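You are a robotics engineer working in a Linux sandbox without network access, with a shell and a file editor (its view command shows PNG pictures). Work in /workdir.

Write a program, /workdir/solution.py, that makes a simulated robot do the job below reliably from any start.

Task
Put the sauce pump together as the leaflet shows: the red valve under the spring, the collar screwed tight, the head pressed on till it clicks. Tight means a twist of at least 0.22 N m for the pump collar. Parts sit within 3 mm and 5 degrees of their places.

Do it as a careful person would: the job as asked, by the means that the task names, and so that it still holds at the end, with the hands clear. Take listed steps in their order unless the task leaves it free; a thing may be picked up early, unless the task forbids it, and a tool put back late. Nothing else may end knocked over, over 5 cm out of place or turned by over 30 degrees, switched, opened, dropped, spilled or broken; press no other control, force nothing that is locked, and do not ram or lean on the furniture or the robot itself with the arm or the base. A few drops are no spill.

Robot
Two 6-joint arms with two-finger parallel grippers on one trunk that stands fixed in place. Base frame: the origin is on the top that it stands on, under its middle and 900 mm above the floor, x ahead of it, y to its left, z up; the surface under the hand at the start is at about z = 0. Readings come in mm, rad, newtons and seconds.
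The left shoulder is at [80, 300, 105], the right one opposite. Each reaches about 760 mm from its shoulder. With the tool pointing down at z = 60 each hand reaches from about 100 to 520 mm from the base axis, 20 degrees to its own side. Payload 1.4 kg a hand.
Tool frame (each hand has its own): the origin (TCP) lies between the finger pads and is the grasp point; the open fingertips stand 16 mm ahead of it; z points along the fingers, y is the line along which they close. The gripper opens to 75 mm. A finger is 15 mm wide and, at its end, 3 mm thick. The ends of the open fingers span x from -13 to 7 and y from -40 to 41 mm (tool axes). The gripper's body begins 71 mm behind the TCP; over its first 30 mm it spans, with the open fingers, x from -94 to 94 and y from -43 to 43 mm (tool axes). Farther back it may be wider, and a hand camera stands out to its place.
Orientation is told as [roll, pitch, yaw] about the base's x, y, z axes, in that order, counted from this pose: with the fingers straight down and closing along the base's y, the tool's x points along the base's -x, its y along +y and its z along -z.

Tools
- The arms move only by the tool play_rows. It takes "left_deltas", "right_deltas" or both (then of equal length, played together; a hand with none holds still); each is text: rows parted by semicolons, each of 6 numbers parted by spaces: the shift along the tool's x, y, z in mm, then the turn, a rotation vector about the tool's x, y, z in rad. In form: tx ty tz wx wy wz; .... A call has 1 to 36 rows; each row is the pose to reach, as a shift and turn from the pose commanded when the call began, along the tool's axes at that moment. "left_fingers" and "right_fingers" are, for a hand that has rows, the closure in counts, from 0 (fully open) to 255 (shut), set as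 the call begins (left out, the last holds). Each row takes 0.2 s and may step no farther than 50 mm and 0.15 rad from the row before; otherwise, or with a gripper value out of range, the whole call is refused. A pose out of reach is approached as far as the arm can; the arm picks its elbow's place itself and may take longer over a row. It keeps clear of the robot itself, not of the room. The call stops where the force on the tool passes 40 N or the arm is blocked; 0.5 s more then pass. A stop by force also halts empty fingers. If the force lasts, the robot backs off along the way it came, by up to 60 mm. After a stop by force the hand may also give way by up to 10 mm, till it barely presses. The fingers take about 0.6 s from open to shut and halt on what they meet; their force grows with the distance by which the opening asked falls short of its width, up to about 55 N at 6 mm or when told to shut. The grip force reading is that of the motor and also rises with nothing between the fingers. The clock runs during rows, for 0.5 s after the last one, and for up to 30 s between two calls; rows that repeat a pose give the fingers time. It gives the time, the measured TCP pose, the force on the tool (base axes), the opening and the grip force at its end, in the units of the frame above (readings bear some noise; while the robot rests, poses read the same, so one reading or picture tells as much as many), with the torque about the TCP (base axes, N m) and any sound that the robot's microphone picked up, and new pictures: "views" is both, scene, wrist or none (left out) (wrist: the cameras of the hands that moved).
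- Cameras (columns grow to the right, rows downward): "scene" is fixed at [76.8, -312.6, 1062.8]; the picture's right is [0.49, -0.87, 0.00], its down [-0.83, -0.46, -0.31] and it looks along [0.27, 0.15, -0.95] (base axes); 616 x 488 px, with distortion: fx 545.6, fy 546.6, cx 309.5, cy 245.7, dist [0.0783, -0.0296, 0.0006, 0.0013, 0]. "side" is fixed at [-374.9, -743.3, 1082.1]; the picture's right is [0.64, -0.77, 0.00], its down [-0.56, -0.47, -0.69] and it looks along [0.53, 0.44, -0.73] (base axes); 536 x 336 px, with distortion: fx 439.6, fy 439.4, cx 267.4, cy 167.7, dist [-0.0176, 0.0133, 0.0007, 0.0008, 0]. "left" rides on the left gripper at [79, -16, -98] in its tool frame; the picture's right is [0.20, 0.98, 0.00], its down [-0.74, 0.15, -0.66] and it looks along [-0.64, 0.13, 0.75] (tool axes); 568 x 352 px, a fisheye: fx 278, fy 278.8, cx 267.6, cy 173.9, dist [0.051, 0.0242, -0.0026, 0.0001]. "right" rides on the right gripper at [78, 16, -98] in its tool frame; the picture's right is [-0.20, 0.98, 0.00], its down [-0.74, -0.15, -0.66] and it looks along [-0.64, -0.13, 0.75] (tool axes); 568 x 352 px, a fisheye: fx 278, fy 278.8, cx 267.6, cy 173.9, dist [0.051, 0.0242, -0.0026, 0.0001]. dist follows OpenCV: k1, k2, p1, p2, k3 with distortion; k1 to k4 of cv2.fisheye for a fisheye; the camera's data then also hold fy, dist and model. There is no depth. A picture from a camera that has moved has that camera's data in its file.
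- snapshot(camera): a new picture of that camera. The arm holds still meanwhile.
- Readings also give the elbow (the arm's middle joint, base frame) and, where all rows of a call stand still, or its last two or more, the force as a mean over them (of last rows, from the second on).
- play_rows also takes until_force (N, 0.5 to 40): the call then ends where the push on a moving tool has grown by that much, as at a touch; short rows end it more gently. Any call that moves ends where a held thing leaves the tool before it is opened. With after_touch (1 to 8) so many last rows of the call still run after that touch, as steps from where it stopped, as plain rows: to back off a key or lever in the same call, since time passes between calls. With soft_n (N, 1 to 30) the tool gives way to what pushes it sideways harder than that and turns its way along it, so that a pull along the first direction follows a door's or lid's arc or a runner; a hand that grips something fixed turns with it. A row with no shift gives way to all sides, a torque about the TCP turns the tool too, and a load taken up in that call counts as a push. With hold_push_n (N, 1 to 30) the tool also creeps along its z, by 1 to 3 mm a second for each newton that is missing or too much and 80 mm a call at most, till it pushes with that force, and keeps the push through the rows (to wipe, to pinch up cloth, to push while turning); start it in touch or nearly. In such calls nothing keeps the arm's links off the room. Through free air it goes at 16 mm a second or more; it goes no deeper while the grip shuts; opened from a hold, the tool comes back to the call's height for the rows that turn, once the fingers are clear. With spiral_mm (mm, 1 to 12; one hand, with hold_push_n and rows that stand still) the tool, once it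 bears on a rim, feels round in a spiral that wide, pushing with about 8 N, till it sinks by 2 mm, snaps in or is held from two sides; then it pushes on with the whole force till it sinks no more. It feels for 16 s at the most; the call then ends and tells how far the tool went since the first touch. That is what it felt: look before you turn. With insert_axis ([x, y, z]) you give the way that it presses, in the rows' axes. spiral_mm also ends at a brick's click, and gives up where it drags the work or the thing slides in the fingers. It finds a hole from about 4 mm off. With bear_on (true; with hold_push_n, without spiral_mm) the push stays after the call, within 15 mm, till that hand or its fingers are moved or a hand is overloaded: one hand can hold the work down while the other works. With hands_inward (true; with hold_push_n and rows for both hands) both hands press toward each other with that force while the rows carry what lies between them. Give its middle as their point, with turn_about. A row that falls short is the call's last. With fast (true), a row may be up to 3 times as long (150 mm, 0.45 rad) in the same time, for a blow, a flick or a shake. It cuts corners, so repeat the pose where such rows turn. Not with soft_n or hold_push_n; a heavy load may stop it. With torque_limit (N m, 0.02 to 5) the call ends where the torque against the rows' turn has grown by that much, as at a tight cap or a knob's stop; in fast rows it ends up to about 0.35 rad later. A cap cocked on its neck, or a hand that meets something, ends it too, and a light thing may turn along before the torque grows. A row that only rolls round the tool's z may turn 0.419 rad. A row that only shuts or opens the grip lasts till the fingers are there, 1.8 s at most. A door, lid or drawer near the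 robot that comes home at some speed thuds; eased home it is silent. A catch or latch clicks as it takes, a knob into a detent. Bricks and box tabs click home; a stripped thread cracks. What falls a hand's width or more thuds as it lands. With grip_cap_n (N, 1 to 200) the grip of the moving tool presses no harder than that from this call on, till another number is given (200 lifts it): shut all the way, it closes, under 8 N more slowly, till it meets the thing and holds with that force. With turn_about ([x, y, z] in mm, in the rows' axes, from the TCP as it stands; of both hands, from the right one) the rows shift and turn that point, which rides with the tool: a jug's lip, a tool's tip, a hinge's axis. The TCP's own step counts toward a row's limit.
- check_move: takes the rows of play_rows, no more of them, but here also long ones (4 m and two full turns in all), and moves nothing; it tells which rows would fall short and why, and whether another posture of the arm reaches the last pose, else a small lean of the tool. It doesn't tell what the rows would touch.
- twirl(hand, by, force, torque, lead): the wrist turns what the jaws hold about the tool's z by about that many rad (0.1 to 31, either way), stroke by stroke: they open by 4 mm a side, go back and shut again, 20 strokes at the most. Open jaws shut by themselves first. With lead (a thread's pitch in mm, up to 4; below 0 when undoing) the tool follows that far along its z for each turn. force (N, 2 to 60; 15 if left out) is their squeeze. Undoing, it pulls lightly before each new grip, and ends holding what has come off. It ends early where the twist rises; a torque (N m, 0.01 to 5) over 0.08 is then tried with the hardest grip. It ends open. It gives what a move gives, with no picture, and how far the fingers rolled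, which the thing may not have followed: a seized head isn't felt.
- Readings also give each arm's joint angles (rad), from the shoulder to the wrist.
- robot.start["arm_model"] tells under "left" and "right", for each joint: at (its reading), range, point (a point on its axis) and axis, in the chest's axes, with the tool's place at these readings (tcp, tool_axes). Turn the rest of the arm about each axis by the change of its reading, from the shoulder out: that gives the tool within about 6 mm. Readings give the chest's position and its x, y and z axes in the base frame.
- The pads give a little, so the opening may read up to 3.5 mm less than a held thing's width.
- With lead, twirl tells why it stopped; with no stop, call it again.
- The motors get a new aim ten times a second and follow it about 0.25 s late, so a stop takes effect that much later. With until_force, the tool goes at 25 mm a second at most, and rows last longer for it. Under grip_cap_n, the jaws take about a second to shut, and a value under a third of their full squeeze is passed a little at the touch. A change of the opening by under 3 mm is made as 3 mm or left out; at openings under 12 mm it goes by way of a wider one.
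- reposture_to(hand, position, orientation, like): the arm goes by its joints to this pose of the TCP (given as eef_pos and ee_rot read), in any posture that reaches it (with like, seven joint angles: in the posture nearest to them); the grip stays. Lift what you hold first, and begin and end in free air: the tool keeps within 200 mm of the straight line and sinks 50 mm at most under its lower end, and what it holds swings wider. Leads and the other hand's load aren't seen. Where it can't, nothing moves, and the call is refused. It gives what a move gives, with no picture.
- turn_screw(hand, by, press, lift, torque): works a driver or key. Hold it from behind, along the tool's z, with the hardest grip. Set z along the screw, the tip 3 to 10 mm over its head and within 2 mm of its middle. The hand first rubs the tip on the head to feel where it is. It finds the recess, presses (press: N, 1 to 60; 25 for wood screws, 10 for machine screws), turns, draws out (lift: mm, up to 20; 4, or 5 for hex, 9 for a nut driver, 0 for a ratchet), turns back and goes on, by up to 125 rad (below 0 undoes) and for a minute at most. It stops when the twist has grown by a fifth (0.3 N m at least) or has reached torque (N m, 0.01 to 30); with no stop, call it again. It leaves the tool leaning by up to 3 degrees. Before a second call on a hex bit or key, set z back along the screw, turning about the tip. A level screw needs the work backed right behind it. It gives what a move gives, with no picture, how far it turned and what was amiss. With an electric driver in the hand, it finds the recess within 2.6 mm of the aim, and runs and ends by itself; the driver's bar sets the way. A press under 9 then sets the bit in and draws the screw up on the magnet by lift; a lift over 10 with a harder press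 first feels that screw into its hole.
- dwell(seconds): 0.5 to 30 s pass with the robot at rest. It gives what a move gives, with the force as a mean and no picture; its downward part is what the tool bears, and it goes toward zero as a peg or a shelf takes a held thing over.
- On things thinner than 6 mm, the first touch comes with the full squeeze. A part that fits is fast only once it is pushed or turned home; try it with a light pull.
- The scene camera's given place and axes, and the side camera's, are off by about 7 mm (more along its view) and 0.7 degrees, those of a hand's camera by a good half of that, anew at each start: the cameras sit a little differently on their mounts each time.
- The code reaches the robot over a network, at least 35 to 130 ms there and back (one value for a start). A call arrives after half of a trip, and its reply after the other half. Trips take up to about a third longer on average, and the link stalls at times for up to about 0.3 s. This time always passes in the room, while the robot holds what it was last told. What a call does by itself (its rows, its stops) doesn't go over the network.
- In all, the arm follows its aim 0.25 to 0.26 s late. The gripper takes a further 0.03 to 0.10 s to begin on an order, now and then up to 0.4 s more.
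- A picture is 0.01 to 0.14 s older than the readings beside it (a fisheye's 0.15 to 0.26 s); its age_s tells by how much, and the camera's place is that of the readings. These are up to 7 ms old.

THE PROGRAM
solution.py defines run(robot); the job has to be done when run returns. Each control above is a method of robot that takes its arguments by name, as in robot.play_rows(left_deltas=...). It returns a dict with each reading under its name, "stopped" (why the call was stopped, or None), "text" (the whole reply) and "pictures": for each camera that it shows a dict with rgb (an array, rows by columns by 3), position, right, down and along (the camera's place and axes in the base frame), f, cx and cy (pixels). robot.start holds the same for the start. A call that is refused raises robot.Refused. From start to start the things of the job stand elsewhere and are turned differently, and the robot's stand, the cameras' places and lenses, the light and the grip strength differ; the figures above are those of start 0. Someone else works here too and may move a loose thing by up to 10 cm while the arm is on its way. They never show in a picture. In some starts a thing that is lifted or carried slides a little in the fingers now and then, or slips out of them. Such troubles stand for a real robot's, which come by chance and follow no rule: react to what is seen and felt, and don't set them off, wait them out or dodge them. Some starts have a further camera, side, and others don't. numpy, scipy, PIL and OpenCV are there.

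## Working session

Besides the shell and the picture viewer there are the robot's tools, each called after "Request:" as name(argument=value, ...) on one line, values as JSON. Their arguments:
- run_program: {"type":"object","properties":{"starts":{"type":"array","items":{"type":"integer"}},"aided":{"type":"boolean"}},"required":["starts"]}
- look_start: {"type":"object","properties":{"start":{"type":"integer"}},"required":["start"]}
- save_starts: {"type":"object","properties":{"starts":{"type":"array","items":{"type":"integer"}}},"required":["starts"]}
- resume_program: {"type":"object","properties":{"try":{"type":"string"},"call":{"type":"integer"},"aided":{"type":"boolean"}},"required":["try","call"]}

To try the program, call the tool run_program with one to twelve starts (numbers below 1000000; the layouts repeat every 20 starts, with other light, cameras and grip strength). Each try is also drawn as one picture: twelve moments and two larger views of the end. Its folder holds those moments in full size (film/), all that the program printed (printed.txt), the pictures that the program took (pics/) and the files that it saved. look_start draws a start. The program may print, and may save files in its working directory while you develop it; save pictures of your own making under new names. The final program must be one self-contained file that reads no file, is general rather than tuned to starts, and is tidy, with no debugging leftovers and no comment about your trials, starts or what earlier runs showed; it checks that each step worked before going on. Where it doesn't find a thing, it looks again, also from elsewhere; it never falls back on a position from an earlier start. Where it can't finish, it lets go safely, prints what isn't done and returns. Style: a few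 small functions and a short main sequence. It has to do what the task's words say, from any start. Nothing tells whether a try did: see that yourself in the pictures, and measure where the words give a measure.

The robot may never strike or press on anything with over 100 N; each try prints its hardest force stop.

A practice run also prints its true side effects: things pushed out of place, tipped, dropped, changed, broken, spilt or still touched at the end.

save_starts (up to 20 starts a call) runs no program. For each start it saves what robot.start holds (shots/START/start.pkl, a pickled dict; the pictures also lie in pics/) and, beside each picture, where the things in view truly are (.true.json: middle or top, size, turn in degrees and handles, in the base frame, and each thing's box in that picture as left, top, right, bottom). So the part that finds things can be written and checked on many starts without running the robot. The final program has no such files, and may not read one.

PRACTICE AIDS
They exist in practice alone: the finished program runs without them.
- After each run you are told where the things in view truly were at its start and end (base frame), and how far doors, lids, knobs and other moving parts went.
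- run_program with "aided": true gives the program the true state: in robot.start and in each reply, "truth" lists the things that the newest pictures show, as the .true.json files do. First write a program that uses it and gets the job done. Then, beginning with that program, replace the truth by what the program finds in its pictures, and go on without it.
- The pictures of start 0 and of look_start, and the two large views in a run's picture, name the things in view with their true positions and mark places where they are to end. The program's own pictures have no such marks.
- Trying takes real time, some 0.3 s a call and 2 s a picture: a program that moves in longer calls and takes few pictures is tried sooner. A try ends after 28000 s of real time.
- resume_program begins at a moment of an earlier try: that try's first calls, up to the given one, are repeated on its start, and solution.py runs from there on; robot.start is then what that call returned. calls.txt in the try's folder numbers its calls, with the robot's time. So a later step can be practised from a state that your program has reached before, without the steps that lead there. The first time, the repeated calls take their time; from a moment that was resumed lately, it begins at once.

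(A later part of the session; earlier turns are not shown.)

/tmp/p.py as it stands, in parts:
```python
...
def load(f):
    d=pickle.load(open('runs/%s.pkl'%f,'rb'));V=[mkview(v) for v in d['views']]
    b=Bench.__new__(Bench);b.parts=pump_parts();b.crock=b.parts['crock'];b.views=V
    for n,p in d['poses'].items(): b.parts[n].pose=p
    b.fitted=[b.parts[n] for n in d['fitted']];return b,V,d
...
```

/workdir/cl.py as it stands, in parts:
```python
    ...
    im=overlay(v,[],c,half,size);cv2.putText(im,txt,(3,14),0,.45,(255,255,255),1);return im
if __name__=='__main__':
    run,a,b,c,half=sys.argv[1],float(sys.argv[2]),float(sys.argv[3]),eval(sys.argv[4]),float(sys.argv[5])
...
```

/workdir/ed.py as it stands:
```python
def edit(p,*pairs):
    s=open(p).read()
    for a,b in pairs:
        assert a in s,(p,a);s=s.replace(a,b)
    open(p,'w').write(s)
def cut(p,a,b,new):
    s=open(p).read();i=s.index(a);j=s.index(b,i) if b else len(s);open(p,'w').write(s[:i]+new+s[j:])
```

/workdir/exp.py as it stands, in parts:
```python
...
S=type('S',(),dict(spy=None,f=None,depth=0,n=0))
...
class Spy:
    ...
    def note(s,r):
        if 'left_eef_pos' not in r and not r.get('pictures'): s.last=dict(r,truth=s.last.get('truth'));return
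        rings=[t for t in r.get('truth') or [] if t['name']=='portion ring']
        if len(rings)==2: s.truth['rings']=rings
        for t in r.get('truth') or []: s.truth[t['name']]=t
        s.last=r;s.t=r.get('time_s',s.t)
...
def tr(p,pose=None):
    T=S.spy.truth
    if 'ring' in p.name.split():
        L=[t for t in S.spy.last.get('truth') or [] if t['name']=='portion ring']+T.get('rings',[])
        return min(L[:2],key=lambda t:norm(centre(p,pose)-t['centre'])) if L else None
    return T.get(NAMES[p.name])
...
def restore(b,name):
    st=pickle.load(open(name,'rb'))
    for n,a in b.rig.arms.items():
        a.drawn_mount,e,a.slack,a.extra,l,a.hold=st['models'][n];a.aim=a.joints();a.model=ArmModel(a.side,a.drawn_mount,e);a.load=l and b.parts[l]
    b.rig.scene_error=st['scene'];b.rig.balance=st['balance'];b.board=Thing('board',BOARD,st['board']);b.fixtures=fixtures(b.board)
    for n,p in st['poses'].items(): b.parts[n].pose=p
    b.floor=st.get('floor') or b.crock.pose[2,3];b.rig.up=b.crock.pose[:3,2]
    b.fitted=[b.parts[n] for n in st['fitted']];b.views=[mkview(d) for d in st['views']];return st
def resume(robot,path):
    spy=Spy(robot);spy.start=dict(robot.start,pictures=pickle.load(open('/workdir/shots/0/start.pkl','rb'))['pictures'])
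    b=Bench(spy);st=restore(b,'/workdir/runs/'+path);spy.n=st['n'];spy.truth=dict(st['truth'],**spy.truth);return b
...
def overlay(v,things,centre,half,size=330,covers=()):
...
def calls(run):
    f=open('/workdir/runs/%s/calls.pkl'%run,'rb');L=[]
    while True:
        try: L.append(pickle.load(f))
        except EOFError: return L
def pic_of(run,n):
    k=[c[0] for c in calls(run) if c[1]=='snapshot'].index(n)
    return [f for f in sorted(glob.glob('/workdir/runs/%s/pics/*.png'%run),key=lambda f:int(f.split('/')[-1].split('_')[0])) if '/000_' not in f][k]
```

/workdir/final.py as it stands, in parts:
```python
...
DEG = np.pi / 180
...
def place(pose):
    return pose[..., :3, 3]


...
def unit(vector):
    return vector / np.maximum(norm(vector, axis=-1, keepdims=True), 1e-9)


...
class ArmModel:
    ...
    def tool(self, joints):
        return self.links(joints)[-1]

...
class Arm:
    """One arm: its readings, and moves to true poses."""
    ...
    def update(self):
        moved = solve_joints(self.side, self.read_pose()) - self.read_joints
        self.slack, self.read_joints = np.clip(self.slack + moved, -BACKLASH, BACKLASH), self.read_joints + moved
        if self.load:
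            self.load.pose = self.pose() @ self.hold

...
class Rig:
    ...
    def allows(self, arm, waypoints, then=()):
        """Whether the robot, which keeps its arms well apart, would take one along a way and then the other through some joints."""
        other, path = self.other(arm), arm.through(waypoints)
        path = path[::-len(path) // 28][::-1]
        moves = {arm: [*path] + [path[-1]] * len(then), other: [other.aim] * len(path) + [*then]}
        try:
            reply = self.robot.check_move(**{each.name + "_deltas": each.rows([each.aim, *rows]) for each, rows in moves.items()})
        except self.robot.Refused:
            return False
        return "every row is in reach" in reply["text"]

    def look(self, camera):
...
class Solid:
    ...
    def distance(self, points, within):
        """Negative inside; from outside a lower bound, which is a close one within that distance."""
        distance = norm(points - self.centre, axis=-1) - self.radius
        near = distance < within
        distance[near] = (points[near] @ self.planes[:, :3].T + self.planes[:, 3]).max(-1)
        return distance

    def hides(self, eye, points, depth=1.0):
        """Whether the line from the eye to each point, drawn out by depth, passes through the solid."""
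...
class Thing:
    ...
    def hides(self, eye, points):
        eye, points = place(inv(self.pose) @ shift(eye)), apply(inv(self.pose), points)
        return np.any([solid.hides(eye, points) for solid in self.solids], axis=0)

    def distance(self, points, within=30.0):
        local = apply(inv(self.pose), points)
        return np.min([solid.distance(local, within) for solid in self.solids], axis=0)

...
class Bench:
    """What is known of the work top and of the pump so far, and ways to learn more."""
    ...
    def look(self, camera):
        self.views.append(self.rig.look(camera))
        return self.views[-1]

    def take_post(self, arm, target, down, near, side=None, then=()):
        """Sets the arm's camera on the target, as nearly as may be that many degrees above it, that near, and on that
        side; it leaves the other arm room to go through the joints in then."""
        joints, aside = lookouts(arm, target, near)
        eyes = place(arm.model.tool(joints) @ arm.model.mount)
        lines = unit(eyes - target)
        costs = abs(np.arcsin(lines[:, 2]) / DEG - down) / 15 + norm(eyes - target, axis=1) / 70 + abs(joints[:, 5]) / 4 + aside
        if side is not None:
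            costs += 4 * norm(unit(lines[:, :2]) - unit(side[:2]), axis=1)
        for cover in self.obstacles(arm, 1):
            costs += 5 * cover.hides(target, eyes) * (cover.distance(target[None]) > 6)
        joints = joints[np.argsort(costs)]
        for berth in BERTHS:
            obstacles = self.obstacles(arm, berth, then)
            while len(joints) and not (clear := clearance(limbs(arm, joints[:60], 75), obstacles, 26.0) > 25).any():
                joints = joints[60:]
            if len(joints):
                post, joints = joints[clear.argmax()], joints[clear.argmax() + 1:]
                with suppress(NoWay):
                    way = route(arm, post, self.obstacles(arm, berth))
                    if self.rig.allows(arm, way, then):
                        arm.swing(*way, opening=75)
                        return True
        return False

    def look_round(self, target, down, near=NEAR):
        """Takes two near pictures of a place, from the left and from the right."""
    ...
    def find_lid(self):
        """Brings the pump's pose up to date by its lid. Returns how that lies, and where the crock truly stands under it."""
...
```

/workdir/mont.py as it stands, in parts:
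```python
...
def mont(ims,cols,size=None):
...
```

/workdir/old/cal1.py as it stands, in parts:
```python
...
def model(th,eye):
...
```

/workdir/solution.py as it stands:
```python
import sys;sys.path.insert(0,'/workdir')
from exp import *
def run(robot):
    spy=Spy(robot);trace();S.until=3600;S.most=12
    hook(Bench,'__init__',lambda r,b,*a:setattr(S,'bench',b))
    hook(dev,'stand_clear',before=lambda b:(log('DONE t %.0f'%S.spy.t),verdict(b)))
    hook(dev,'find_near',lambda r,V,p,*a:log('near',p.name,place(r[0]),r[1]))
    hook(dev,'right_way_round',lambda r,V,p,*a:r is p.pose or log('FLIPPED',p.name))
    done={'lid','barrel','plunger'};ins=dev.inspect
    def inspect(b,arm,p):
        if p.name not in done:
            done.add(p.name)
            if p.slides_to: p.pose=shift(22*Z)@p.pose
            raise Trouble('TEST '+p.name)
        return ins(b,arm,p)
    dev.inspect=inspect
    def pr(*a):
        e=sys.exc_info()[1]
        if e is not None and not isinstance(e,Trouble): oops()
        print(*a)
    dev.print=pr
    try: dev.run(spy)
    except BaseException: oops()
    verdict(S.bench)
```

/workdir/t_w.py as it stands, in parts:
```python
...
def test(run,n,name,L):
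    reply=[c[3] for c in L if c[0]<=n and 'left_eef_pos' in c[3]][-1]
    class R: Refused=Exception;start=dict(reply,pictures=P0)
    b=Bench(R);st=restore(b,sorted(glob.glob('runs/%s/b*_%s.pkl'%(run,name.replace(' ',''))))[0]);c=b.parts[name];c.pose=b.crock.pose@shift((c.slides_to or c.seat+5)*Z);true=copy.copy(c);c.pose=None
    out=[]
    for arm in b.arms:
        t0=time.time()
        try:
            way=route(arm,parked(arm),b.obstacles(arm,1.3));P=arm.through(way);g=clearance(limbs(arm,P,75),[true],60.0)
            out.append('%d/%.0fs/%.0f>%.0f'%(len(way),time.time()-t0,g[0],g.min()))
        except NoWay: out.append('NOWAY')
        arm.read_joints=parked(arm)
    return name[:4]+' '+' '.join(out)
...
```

```bash
cd /workdir; cp old/solution054.py solution.py; awk '/TEST collar/{f=1} f' runs/057_start360/log.txt | grep "LID\|pump\|TROUBLE\|crock\|near\|label\|shares" | grep -v "sight\|INSPECT" | sed 's/  */ /g' | cut -c1-170 | head -44; echo; awk '/TEST collar/{f=1} f' runs/057_start367/log.txt | grep "LID\|pump\|TROUBLE\|find crock\|near\|located" | sed 's/  */ /g' | cut -c1-170; ls runs/057_start360/pics | tail -24 | xargs
```

```text
 522 TROUBLE TEST collar
 559 find crock [([235.0, -181.0], 0.27)]
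 568 LID 0.54/0.53 [ 0.3 -0.8 97.3] t1.8 y0.1 TRUE [-1. -1. 94.] t0 dy1 stand 5.] t0 y142 err [ 1.9 -2.4 2.5] T t0 y142
 568 pump [ 236. -178. 68.] t0 y142 err [ 2.7 -2.7 5.8] T t0 y142
 568 near collar [ 235.1 -175.6 131.3] 0.31
 809 TROUBLE TEST first ring
 846 find crock [([237.0, -180.0], 0.29), ([464.0, -106.0], 0.13)]
 855 LID 0.50/0.53 [ 1.5 -2. 96.9] t1.5 y-0.6 TRUE [ 0. 1. 94.] t0 dy0 stand 5.] t0 y143 err [ 1.9 -1.4 2.5] T t0 y142
 855 pump [ 237. -177. 67.] t0 y142 err [ 4.4 -1.4 5.4] T t0 y142
 855 near first ring [ 237.4 -175.5 151.9] 0.36
 902 TROUBLE TEST second ring
 940 find crock [([236.0, -180.0], 0.29), ([468.0, -106.0], 0.11)]
 949 TROUBLE the pump is not where it was
 981 find crock [([237.0, -179.0], 0.29), ([466.0, -106.0], 0.12)]
 990 TROUBLE the pump is not where it was
1022 find crock [([236.0, -180.0], 0.29), ([465.0, -100.0], 0.12)]
1032 TROUBLE the pump is not where it was
1064 find crock [([237.0, -181.0], 0.29), ([465.0, -98.0], 0.12)]
1074 TROUBLE the pump is not where it was
1107 find crock [([234.0, -179.0], 0.27), ([467.0, -126.0], 0.11)]
1117 TROUBLE the pump is not where it was
1149 find crock [([236.0, -179.0], 0.28), ([465.0, -98.0], 0.12)]
1160 TROUBLE the pump is not where it was
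1192 find crock [([237.0, -179.0], 0.29), ([466.0, -119.0], 0.11)]
1202 TROUBLE the pump is not where it was
1234 find crock [([238.0, -180.0], 0.28), ([467.0, -123.0], 0.11)]
1245 TROUBLE the pump is not where it was
1277 find crock [([237.0, -179.0], 0.28), ([466.0, -127.0], 0.09)]
1287 TROUBLE the pump is not where it was
1320 find crock [([237.0, -181.0], 0.27), ([465.0, -123.0], 0.11)]
1331 TROUBLE the pump is not where it was

 529 TROUBLE TEST collar
 568 find crock [([325.0, 19.0], 0.24), ([491.0, 253.0], 0.08)]
 579 LID 0.50/0.49 [-1.2 -1.3 94. ] t1.1 y-0.8 TRUE [ 0. 1. 94.] t0 dy0 stand 3.] t0 y-89 err [ 1.6 -0.6 1.2] T t0 y-90
 579 pump [328. 21. 63.] t0 y-90 err [2.8 0.7 1.2] T t0 y-90
 579 near collar [325.8 18.3 129.7] 0.34
 579 located collar [326. 18. 143.] t2 y-90 err [ 1.1 -2.5 1.7] T t0 y146
 730 near first ring [288.1 191.7 15.8] 0.58
 730 located first ring [288. 192. 22.] t0 y90 err [-1.8 -1.4 3.8] T t0 y41
 775 TROUBLE TEST first ring
 811 find crock [([326.0, 19.0], 0.3), ([570.0, 248.0], 0.06), ([157.0, 221.0], 0.05)]
 822 LID 0.51/0.52 [-0.5 -0.7 95. ] t1.1 y-0.0 TRUE [ 1. 1. 94.] t0 dy0 stand 3.] t0 y-90 err [ 1.7 -1.9 1.2] T t0 y-90
 822 pump [327. 20. 64.] t0 y-90 err [ 2.1 -1.2 2.1] T t0 y-90
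 822 near first ring [327.8 20. 148.2] 0.43
 822 located first ring [328. 20. 154.] t2 y-90 err [ 1.9 -2.2 2.2] T t0 y70
 825 TROUBLE the second ring is not where it was
 856 find crock [([327.0, 20.0], 0.33), ([151.0, 215.0], 0.04), ([581.0, 250.0], 0.04)]
 867 LID 0.55/0.57 [-0.7 -0.4 94.9] t1.0 y-0.1 TRUE [ 1. 1. 94.] t0 dy0 stand 3.] t0 y-90 err [ 1.6 -1.6 1.2] T t0 y-90
 867 pump [327. 20. 64.] t0 y-90 err [ 2.4 -1.3 2. ] T t0 y-90
 867 near second ring [ 335.2 -234.3 15.2] 0.00
 867 located second ring [ 321. -138. 21.] t0 y90 err [-0.6 -2.6 3.3] T t0 y174
 998 TROUBLE TEST second ring
1034 find crock [([326.0, 19.0], 0.3), ([568.0, 254.0], 0.05), ([161.0, 238.0], 0.05)]
1045 LID 0.50/0.58 [-0.6 0.5 94.8] t1.2 y-0.0 TRUE [ 1. -1. 94.] t0 dy0 stand 3.] t0 y-90 err [ 1.6 -2.6 1.2] T t0 y-90
1045 pump [327. 18. 64.] t0 y-90 err [ 2.1 -3.1 2. ] T t0 y-90
1045 near second ring [326.8 16.5 159.8] 0.37
1045 located second ring [327. 17. 166.] t1 y-90 err [ 1.9 -2.4 1.8] T t0 y150
1134 TROUBLE TEST head
1170 find crock [([326.0, 20.0], 0.32), ([579.0, 300.0], 0.05)]
1181 LID 0.56/0.54 [-0.8 0.4 93.5] t0.9 y0.0 TRUE [ 0. 0. 94.] t0 dy0 stand 3.] t0 y-90 err [ 2. -2.8 1.2] T t0 y-90
1181 pump [329. 18. 63.] t0 y-90 err [ 2.8 -3.2 0.6] T t0 y-90
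1181 near head [328.7 19.2 201.5] 0.36
1181 located head [304. 22. 212.] t6 y-94 err [3.2 0.8 0.8] T t5 y-89
1279 LID 0.50/0.54 [-0.9 0.2 94.9] t1.0 y0.2 TRUE [ 0. 0. 94.] t0 dy0 stand 3.] t0 y-90 err [ 0.7 -2.6 1.2] T t0 y-90
927_left.json 927_left.png 930_right.json 930_right.png 931_left.json 931_left.png 947_right.json 947_right.png 948_left.json 948_left.png 972_scene.json 972_scene.png 976_left.json 976_left.png 979_left.json 979_left.png 985_right.json 985_right.png 988_right.json 988_right.png 992_right.json 992_right.png 995_right.json 995_right.png
```

```bash
cd /workdir && cat > t_f.py <<'EOF'
from exp import *
import json
P0=pickle.load(open('shots/0/start.pkl','rb'))['pictures']
def rebuild(run,n,name,count=2):
    L=calls(run)
    class R: Refused=Exception;start=dict([c[3] for c in L if 'left_eef_pos' in c[3]][0],pictures=P0)
    b=Bench(R);st=restore(b,sorted(glob.glob('runs/%s/b*_%s.pkl'%(run,name.replace(' ',''))))[0]);S.spy=type('A',(),dict(truth=st['truth'],last={},n=0))
    snaps=[c for c in L if c[1]=='snapshot' and c[0]<=n][-count:];V=[]
    for c in L:
        if c[0]>n: break
        if 'left_eef_pos' in c[3] and c[1]!='check_move':
            b.rig.reply=c[3]
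            for a in b.arms: a.update()
        if any(c is s for s in snaps):
            f=pic_of(run,c[0]);d=json.load(open(f[:-3]+'json'));d['rgb']=cv2.imread(f)[:,:,::-1].copy();cam=c[2]['camera']
            b.rig.robot=type('Q',(),dict(snapshot=staticmethod(lambda camera:dict(pictures={cam:d}))));V.append(b.rig.look(cam))
    return b,V
if __name__=='__main__':
    ims=[]
    for n in map(int,sys.argv[3:]):
        b,V=rebuild(sys.argv[1],n,sys.argv[2]);b.parts[sys.argv[2]].pose=None;lid=b.parts['lid'];pre=lid.pose
        b.look_round=lambda *a:V
        R=[];fp=dev.fit_pair;ft=dev.fit
        def spy(views,things,*a,**k):
            r=fp(views,things,*a,**k);R.append((things,r));return r
        dev.fit_pair=spy
        try: b.find_lid()
        except Trouble as t: print(t)
        dev.fit_pair=fp;(top,crock),r=R[0];print(n,[v.camera for v in V],'pre',place(pre).round(),'first',place(top.pose).round(),[(place(p).round(),round(float(s),2)) for p,s in r],tr(lid)['centre'])
        ims+=[overlay(v,[top.at(r[0][0]),crock.at(r[1][0])],place(pre),130,400) for v in V]
    cv2.imwrite('v/a.jpg',mont(ims,4))
EOF
python t_f.py 057_start360 "second ring" 949 990
```

```text
the pump is not where it was
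949 ['right', 'right'] pre [ 237. -177.  111.] first [ 236. -176.  116.] [(array([ 236., -176.,  116.]), 0.15), (array([ 229., -176.,   17.]), 0.24)] [233.0, -175.0, 119.0]
the pump is not where it was
990 ['right', 'right'] pre [ 237. -177.  111.] first [ 236. -175.  115.] [(array([ 236., -175.,  113.]), 0.16), (array([ 234., -163.,   17.]), 0.24)] [233.0, -175.0, 119.0]
```

View /workdir/v/a.jpg

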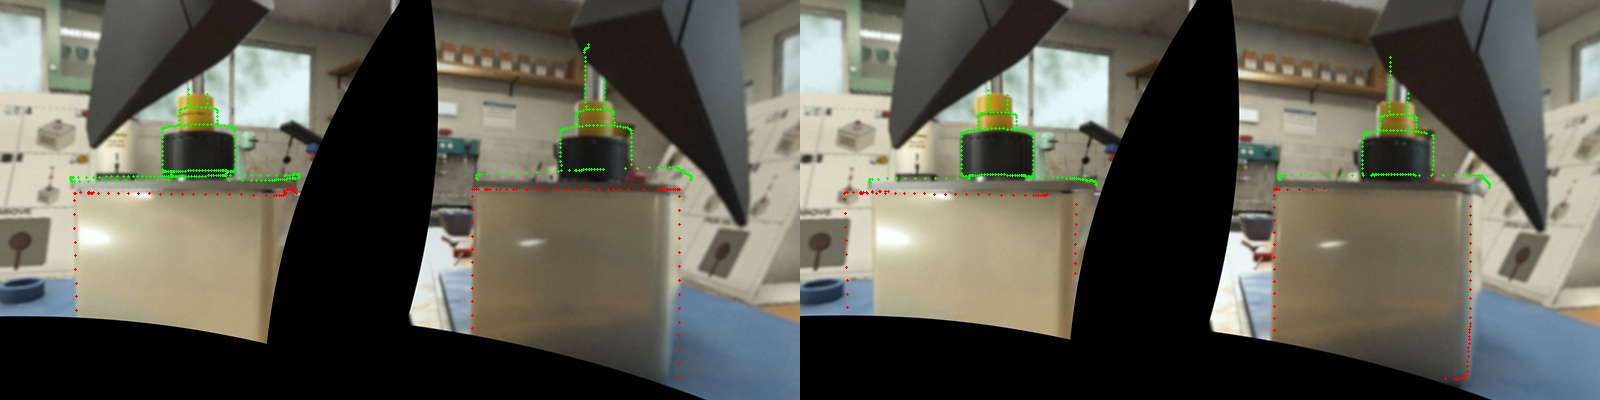

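```bash
cd /workdir && cat > p1.py <<'EOF'
from ed import *
edit('src/f_job.py',('''            costs += 5 * cover.hides(target, eyes) * (cover.distance(target[None]) > 6)
''','''            if cover.name != "unknown" and cover.distance(target[None])[0] > 6:
                costs += 5 * cover.hides(target, eyes)
'''))
EOF
python p1.py; cat > t_g.py <<'EOF'
from t_f import *
b,V=rebuild('057_start360',940,'second ring');b.parts['second ring'].pose=None
b.rig.allows=lambda *a:True
def swing(arm,*way,**k):
    e=place(arm.model.tool(way[-1])@arm.model.mount)-place(b.parts['lid'].pose);print(arm.name,'down %.0f d %.0f'%(np.arcsin(unit(e)[2])/DEG,norm(e)))
Arm.swing=swing;b.look=lambda c:0
b.look_round(place(b.parts['lid'].pose),30,210)
EOF
python t_g.py; python build.py; diff <(cat old/solution054.py) final.py | grep -c '^[<>]'; diff old/solution054.py final.py | grep '^>' | cut -c1-160
```

```text
right down 27 d 240
right down 26 d 240
unused ['_', '__init__', 'run']
undefined []
twice set()
2172 lines; longest 146 14
102
>     slides_to: float = 0.0  # the height to which it sinks by its own weight, if it does
>     def width(self):
>         return 2 * max(solid.corners[:, 0].max() for solid in self.solids)
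> 
>     @property
>              mouth=197, free=121, seat=108, slides_to=116),
>         Part("first ring", **ring, seat=134, slides_to=134),
>         Part("second ring", **ring, seat=146, slides_to=146),
>         return np.where(among, 0.5, np.where(past_rim(board, points) < 100, 1, 0.7))
>     return np.where(norm((points - part.last)[:, :2], axis=1) < 130, np.where(among, 0.85, 1), np.where(among, 0.4, 0.7))
>     apart = [cover for cover in covers if cover.distance(point[None])[0] > 0]
>     seeing = [view for view in views if shown(view, point[None], apart)[0]]
>     """The best fit of a part near any of these poses; one that fewer pictures bear out counts for less."""
>     seeing = [best_views(views, place(pose @ shift(part.length * Z)), covers, 6) for pose in poses]
>     fits = [fit(near, part.at(pose), loose, covers) for near, pose in zip(seeing, poses)]
>     most = max(1, *map(len, seeing))
>     return best_first([(pose, score * np.sqrt(len(near) / most)) for (pose, score), near in zip(fits, seeing)])[0]
> 
> 
> def right_way_round(views, part, board, covers):
>     """The part's pose, or the one end for end if the pictures, each by itself, show that better."""
>     near = best_views(views, place(part.pose @ shift(part.middle)), covers, 6)
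>     flipped, _ = refit(views, part, part.pose @ shift(part.length * Z) @ turn(X, np.pi), board, covers, 6)
>     own, other = (sum(glimpse(view, part.at(pose), part.middle, covers + [board], 3, 3)[1] for view in near)
>                   for pose in (part.pose, flipped))
>     return flipped if other > 1.1 * own else part.pose
>         steps, weights = np.zeros((2, len(views), len(border)))
>         for k, view in enumerate(views):
>             squareness = ramp(unit(place(view.pose) - place(side @ shift([55, 0, 53]))) @ side[:3, 0], 0.2, 0.6)
>             steps[k] = np.nan_to_num(ramp(outside / (inside + 1), 1.15, 1.5))
>             weights[k] = squareness ** 2 * (shown(view, inner, covers) & shown(view, outer, covers))
>         shares.append(np.average(steps, weights=weights) if weights.sum() > 20 else np.nan)
>     It keeps that wide of things; if it must, half as wide, and it leaves by any way what is merely unknown around it."""
>         here = limbs(arm, ends[:1], 75)
>         return route(arm, goal, [thing for thing in obstacles if thing.name != "unknown" or clearance(here, [thing])[0] > 0], wide / 2)
>             columns = [disc(part.width + 4, 100, part.mouth + part.length) for part in missing]
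>             unknown.append(Thing("unknown", [slab(120, 120, 20, 100, 135), *columns], self.crock.pose, 0.6))
>             if cover.name != "unknown" and cover.distance(target[None])[0] > 6:
>                 costs += 5 * cover.hides(target, eyes)
>         for attempt, sure in enumerate((0.38, 0.29, 0.25, 0.23, 0.22)):
>                 found.append((pose, score * (1.55 if pose[2, 3] > 60 or part.name == "plunger" else 1)))
>                 if not (part.reversible or part.name in ("crock", "lid") or self.on_pump(part)):
>                     part.pose = right_way_round(self.views, part, self.board, self.covers(part))
>         """Turns the crock's frame so that its x points to the label; only at last does it go by the sides that have none."""
>         looks = np.zeros(4)
>         for unseen in [0.1] * 5 + [0.33] * 4:
>             shares = np.nan_to_num(label_shares(self.views, self.crock, self.covers(self.crock)), nan=unseen)
>             if shares.max() > max(np.sort(shares)[-2] + 0.2, 0.3):
>                 self.move_pump(self.crock.pose @ turn(Z, shares.argmax() * 90 * DEG) @ inv(self.crock.pose))
>             side = (shares - 0.15 * looks).argmax()
>             face = self.crock.pose @ turn(Z, side * 90 * DEG) @ shift([65, 0, 45])
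>             arm = self.arms[int(face[1, 3] + 400 * face[1, 0] < 0) - int(looks[side] % 2)]
>             looks[side] += 1
>             self.park(self.rig.other(arm))
>             if self.take_post(arm, place(face), 35, 220, face[:3, 0]):
>                 self.look(arm.name)
>         if handled.pose is None and handled.last is not None and norm((handled.last - place(self.crock.pose))[:2]) < 25:
>         if any(part.pose is None for part in self.parts.values()):
>             others.append(Thing("unknown", [disc(48, 114, 200)], self.crock.pose))
>     """Finds how a part sits on the pump: where it was let go, or where it may have slid to."""
>     left_at, spin, fits = max(bench.height(part), part.seat), turn(Z, yaw(inv(bench.crock.pose) @ part.pose)), []
>     for height in (left_at, part.slides_to) if 0 < part.slides_to < left_at - 6 else (left_at,):
>         part.pose, top = bench.crock.pose @ spin @ shift(height * Z), min(part.mouth - height, part.length)
>         fits.append(sight_on_pump(bench, arm, part, loose, top * Z, target, part.gates[-1].other))
>     part.pose, score = best_first(fits)[0]
```

```bash
cd /workdir && cp -r src old/src058 && cp final.py solution.py && cp final.py old/solution058.py && python -c "import solution"
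```

```text
(no output)
```

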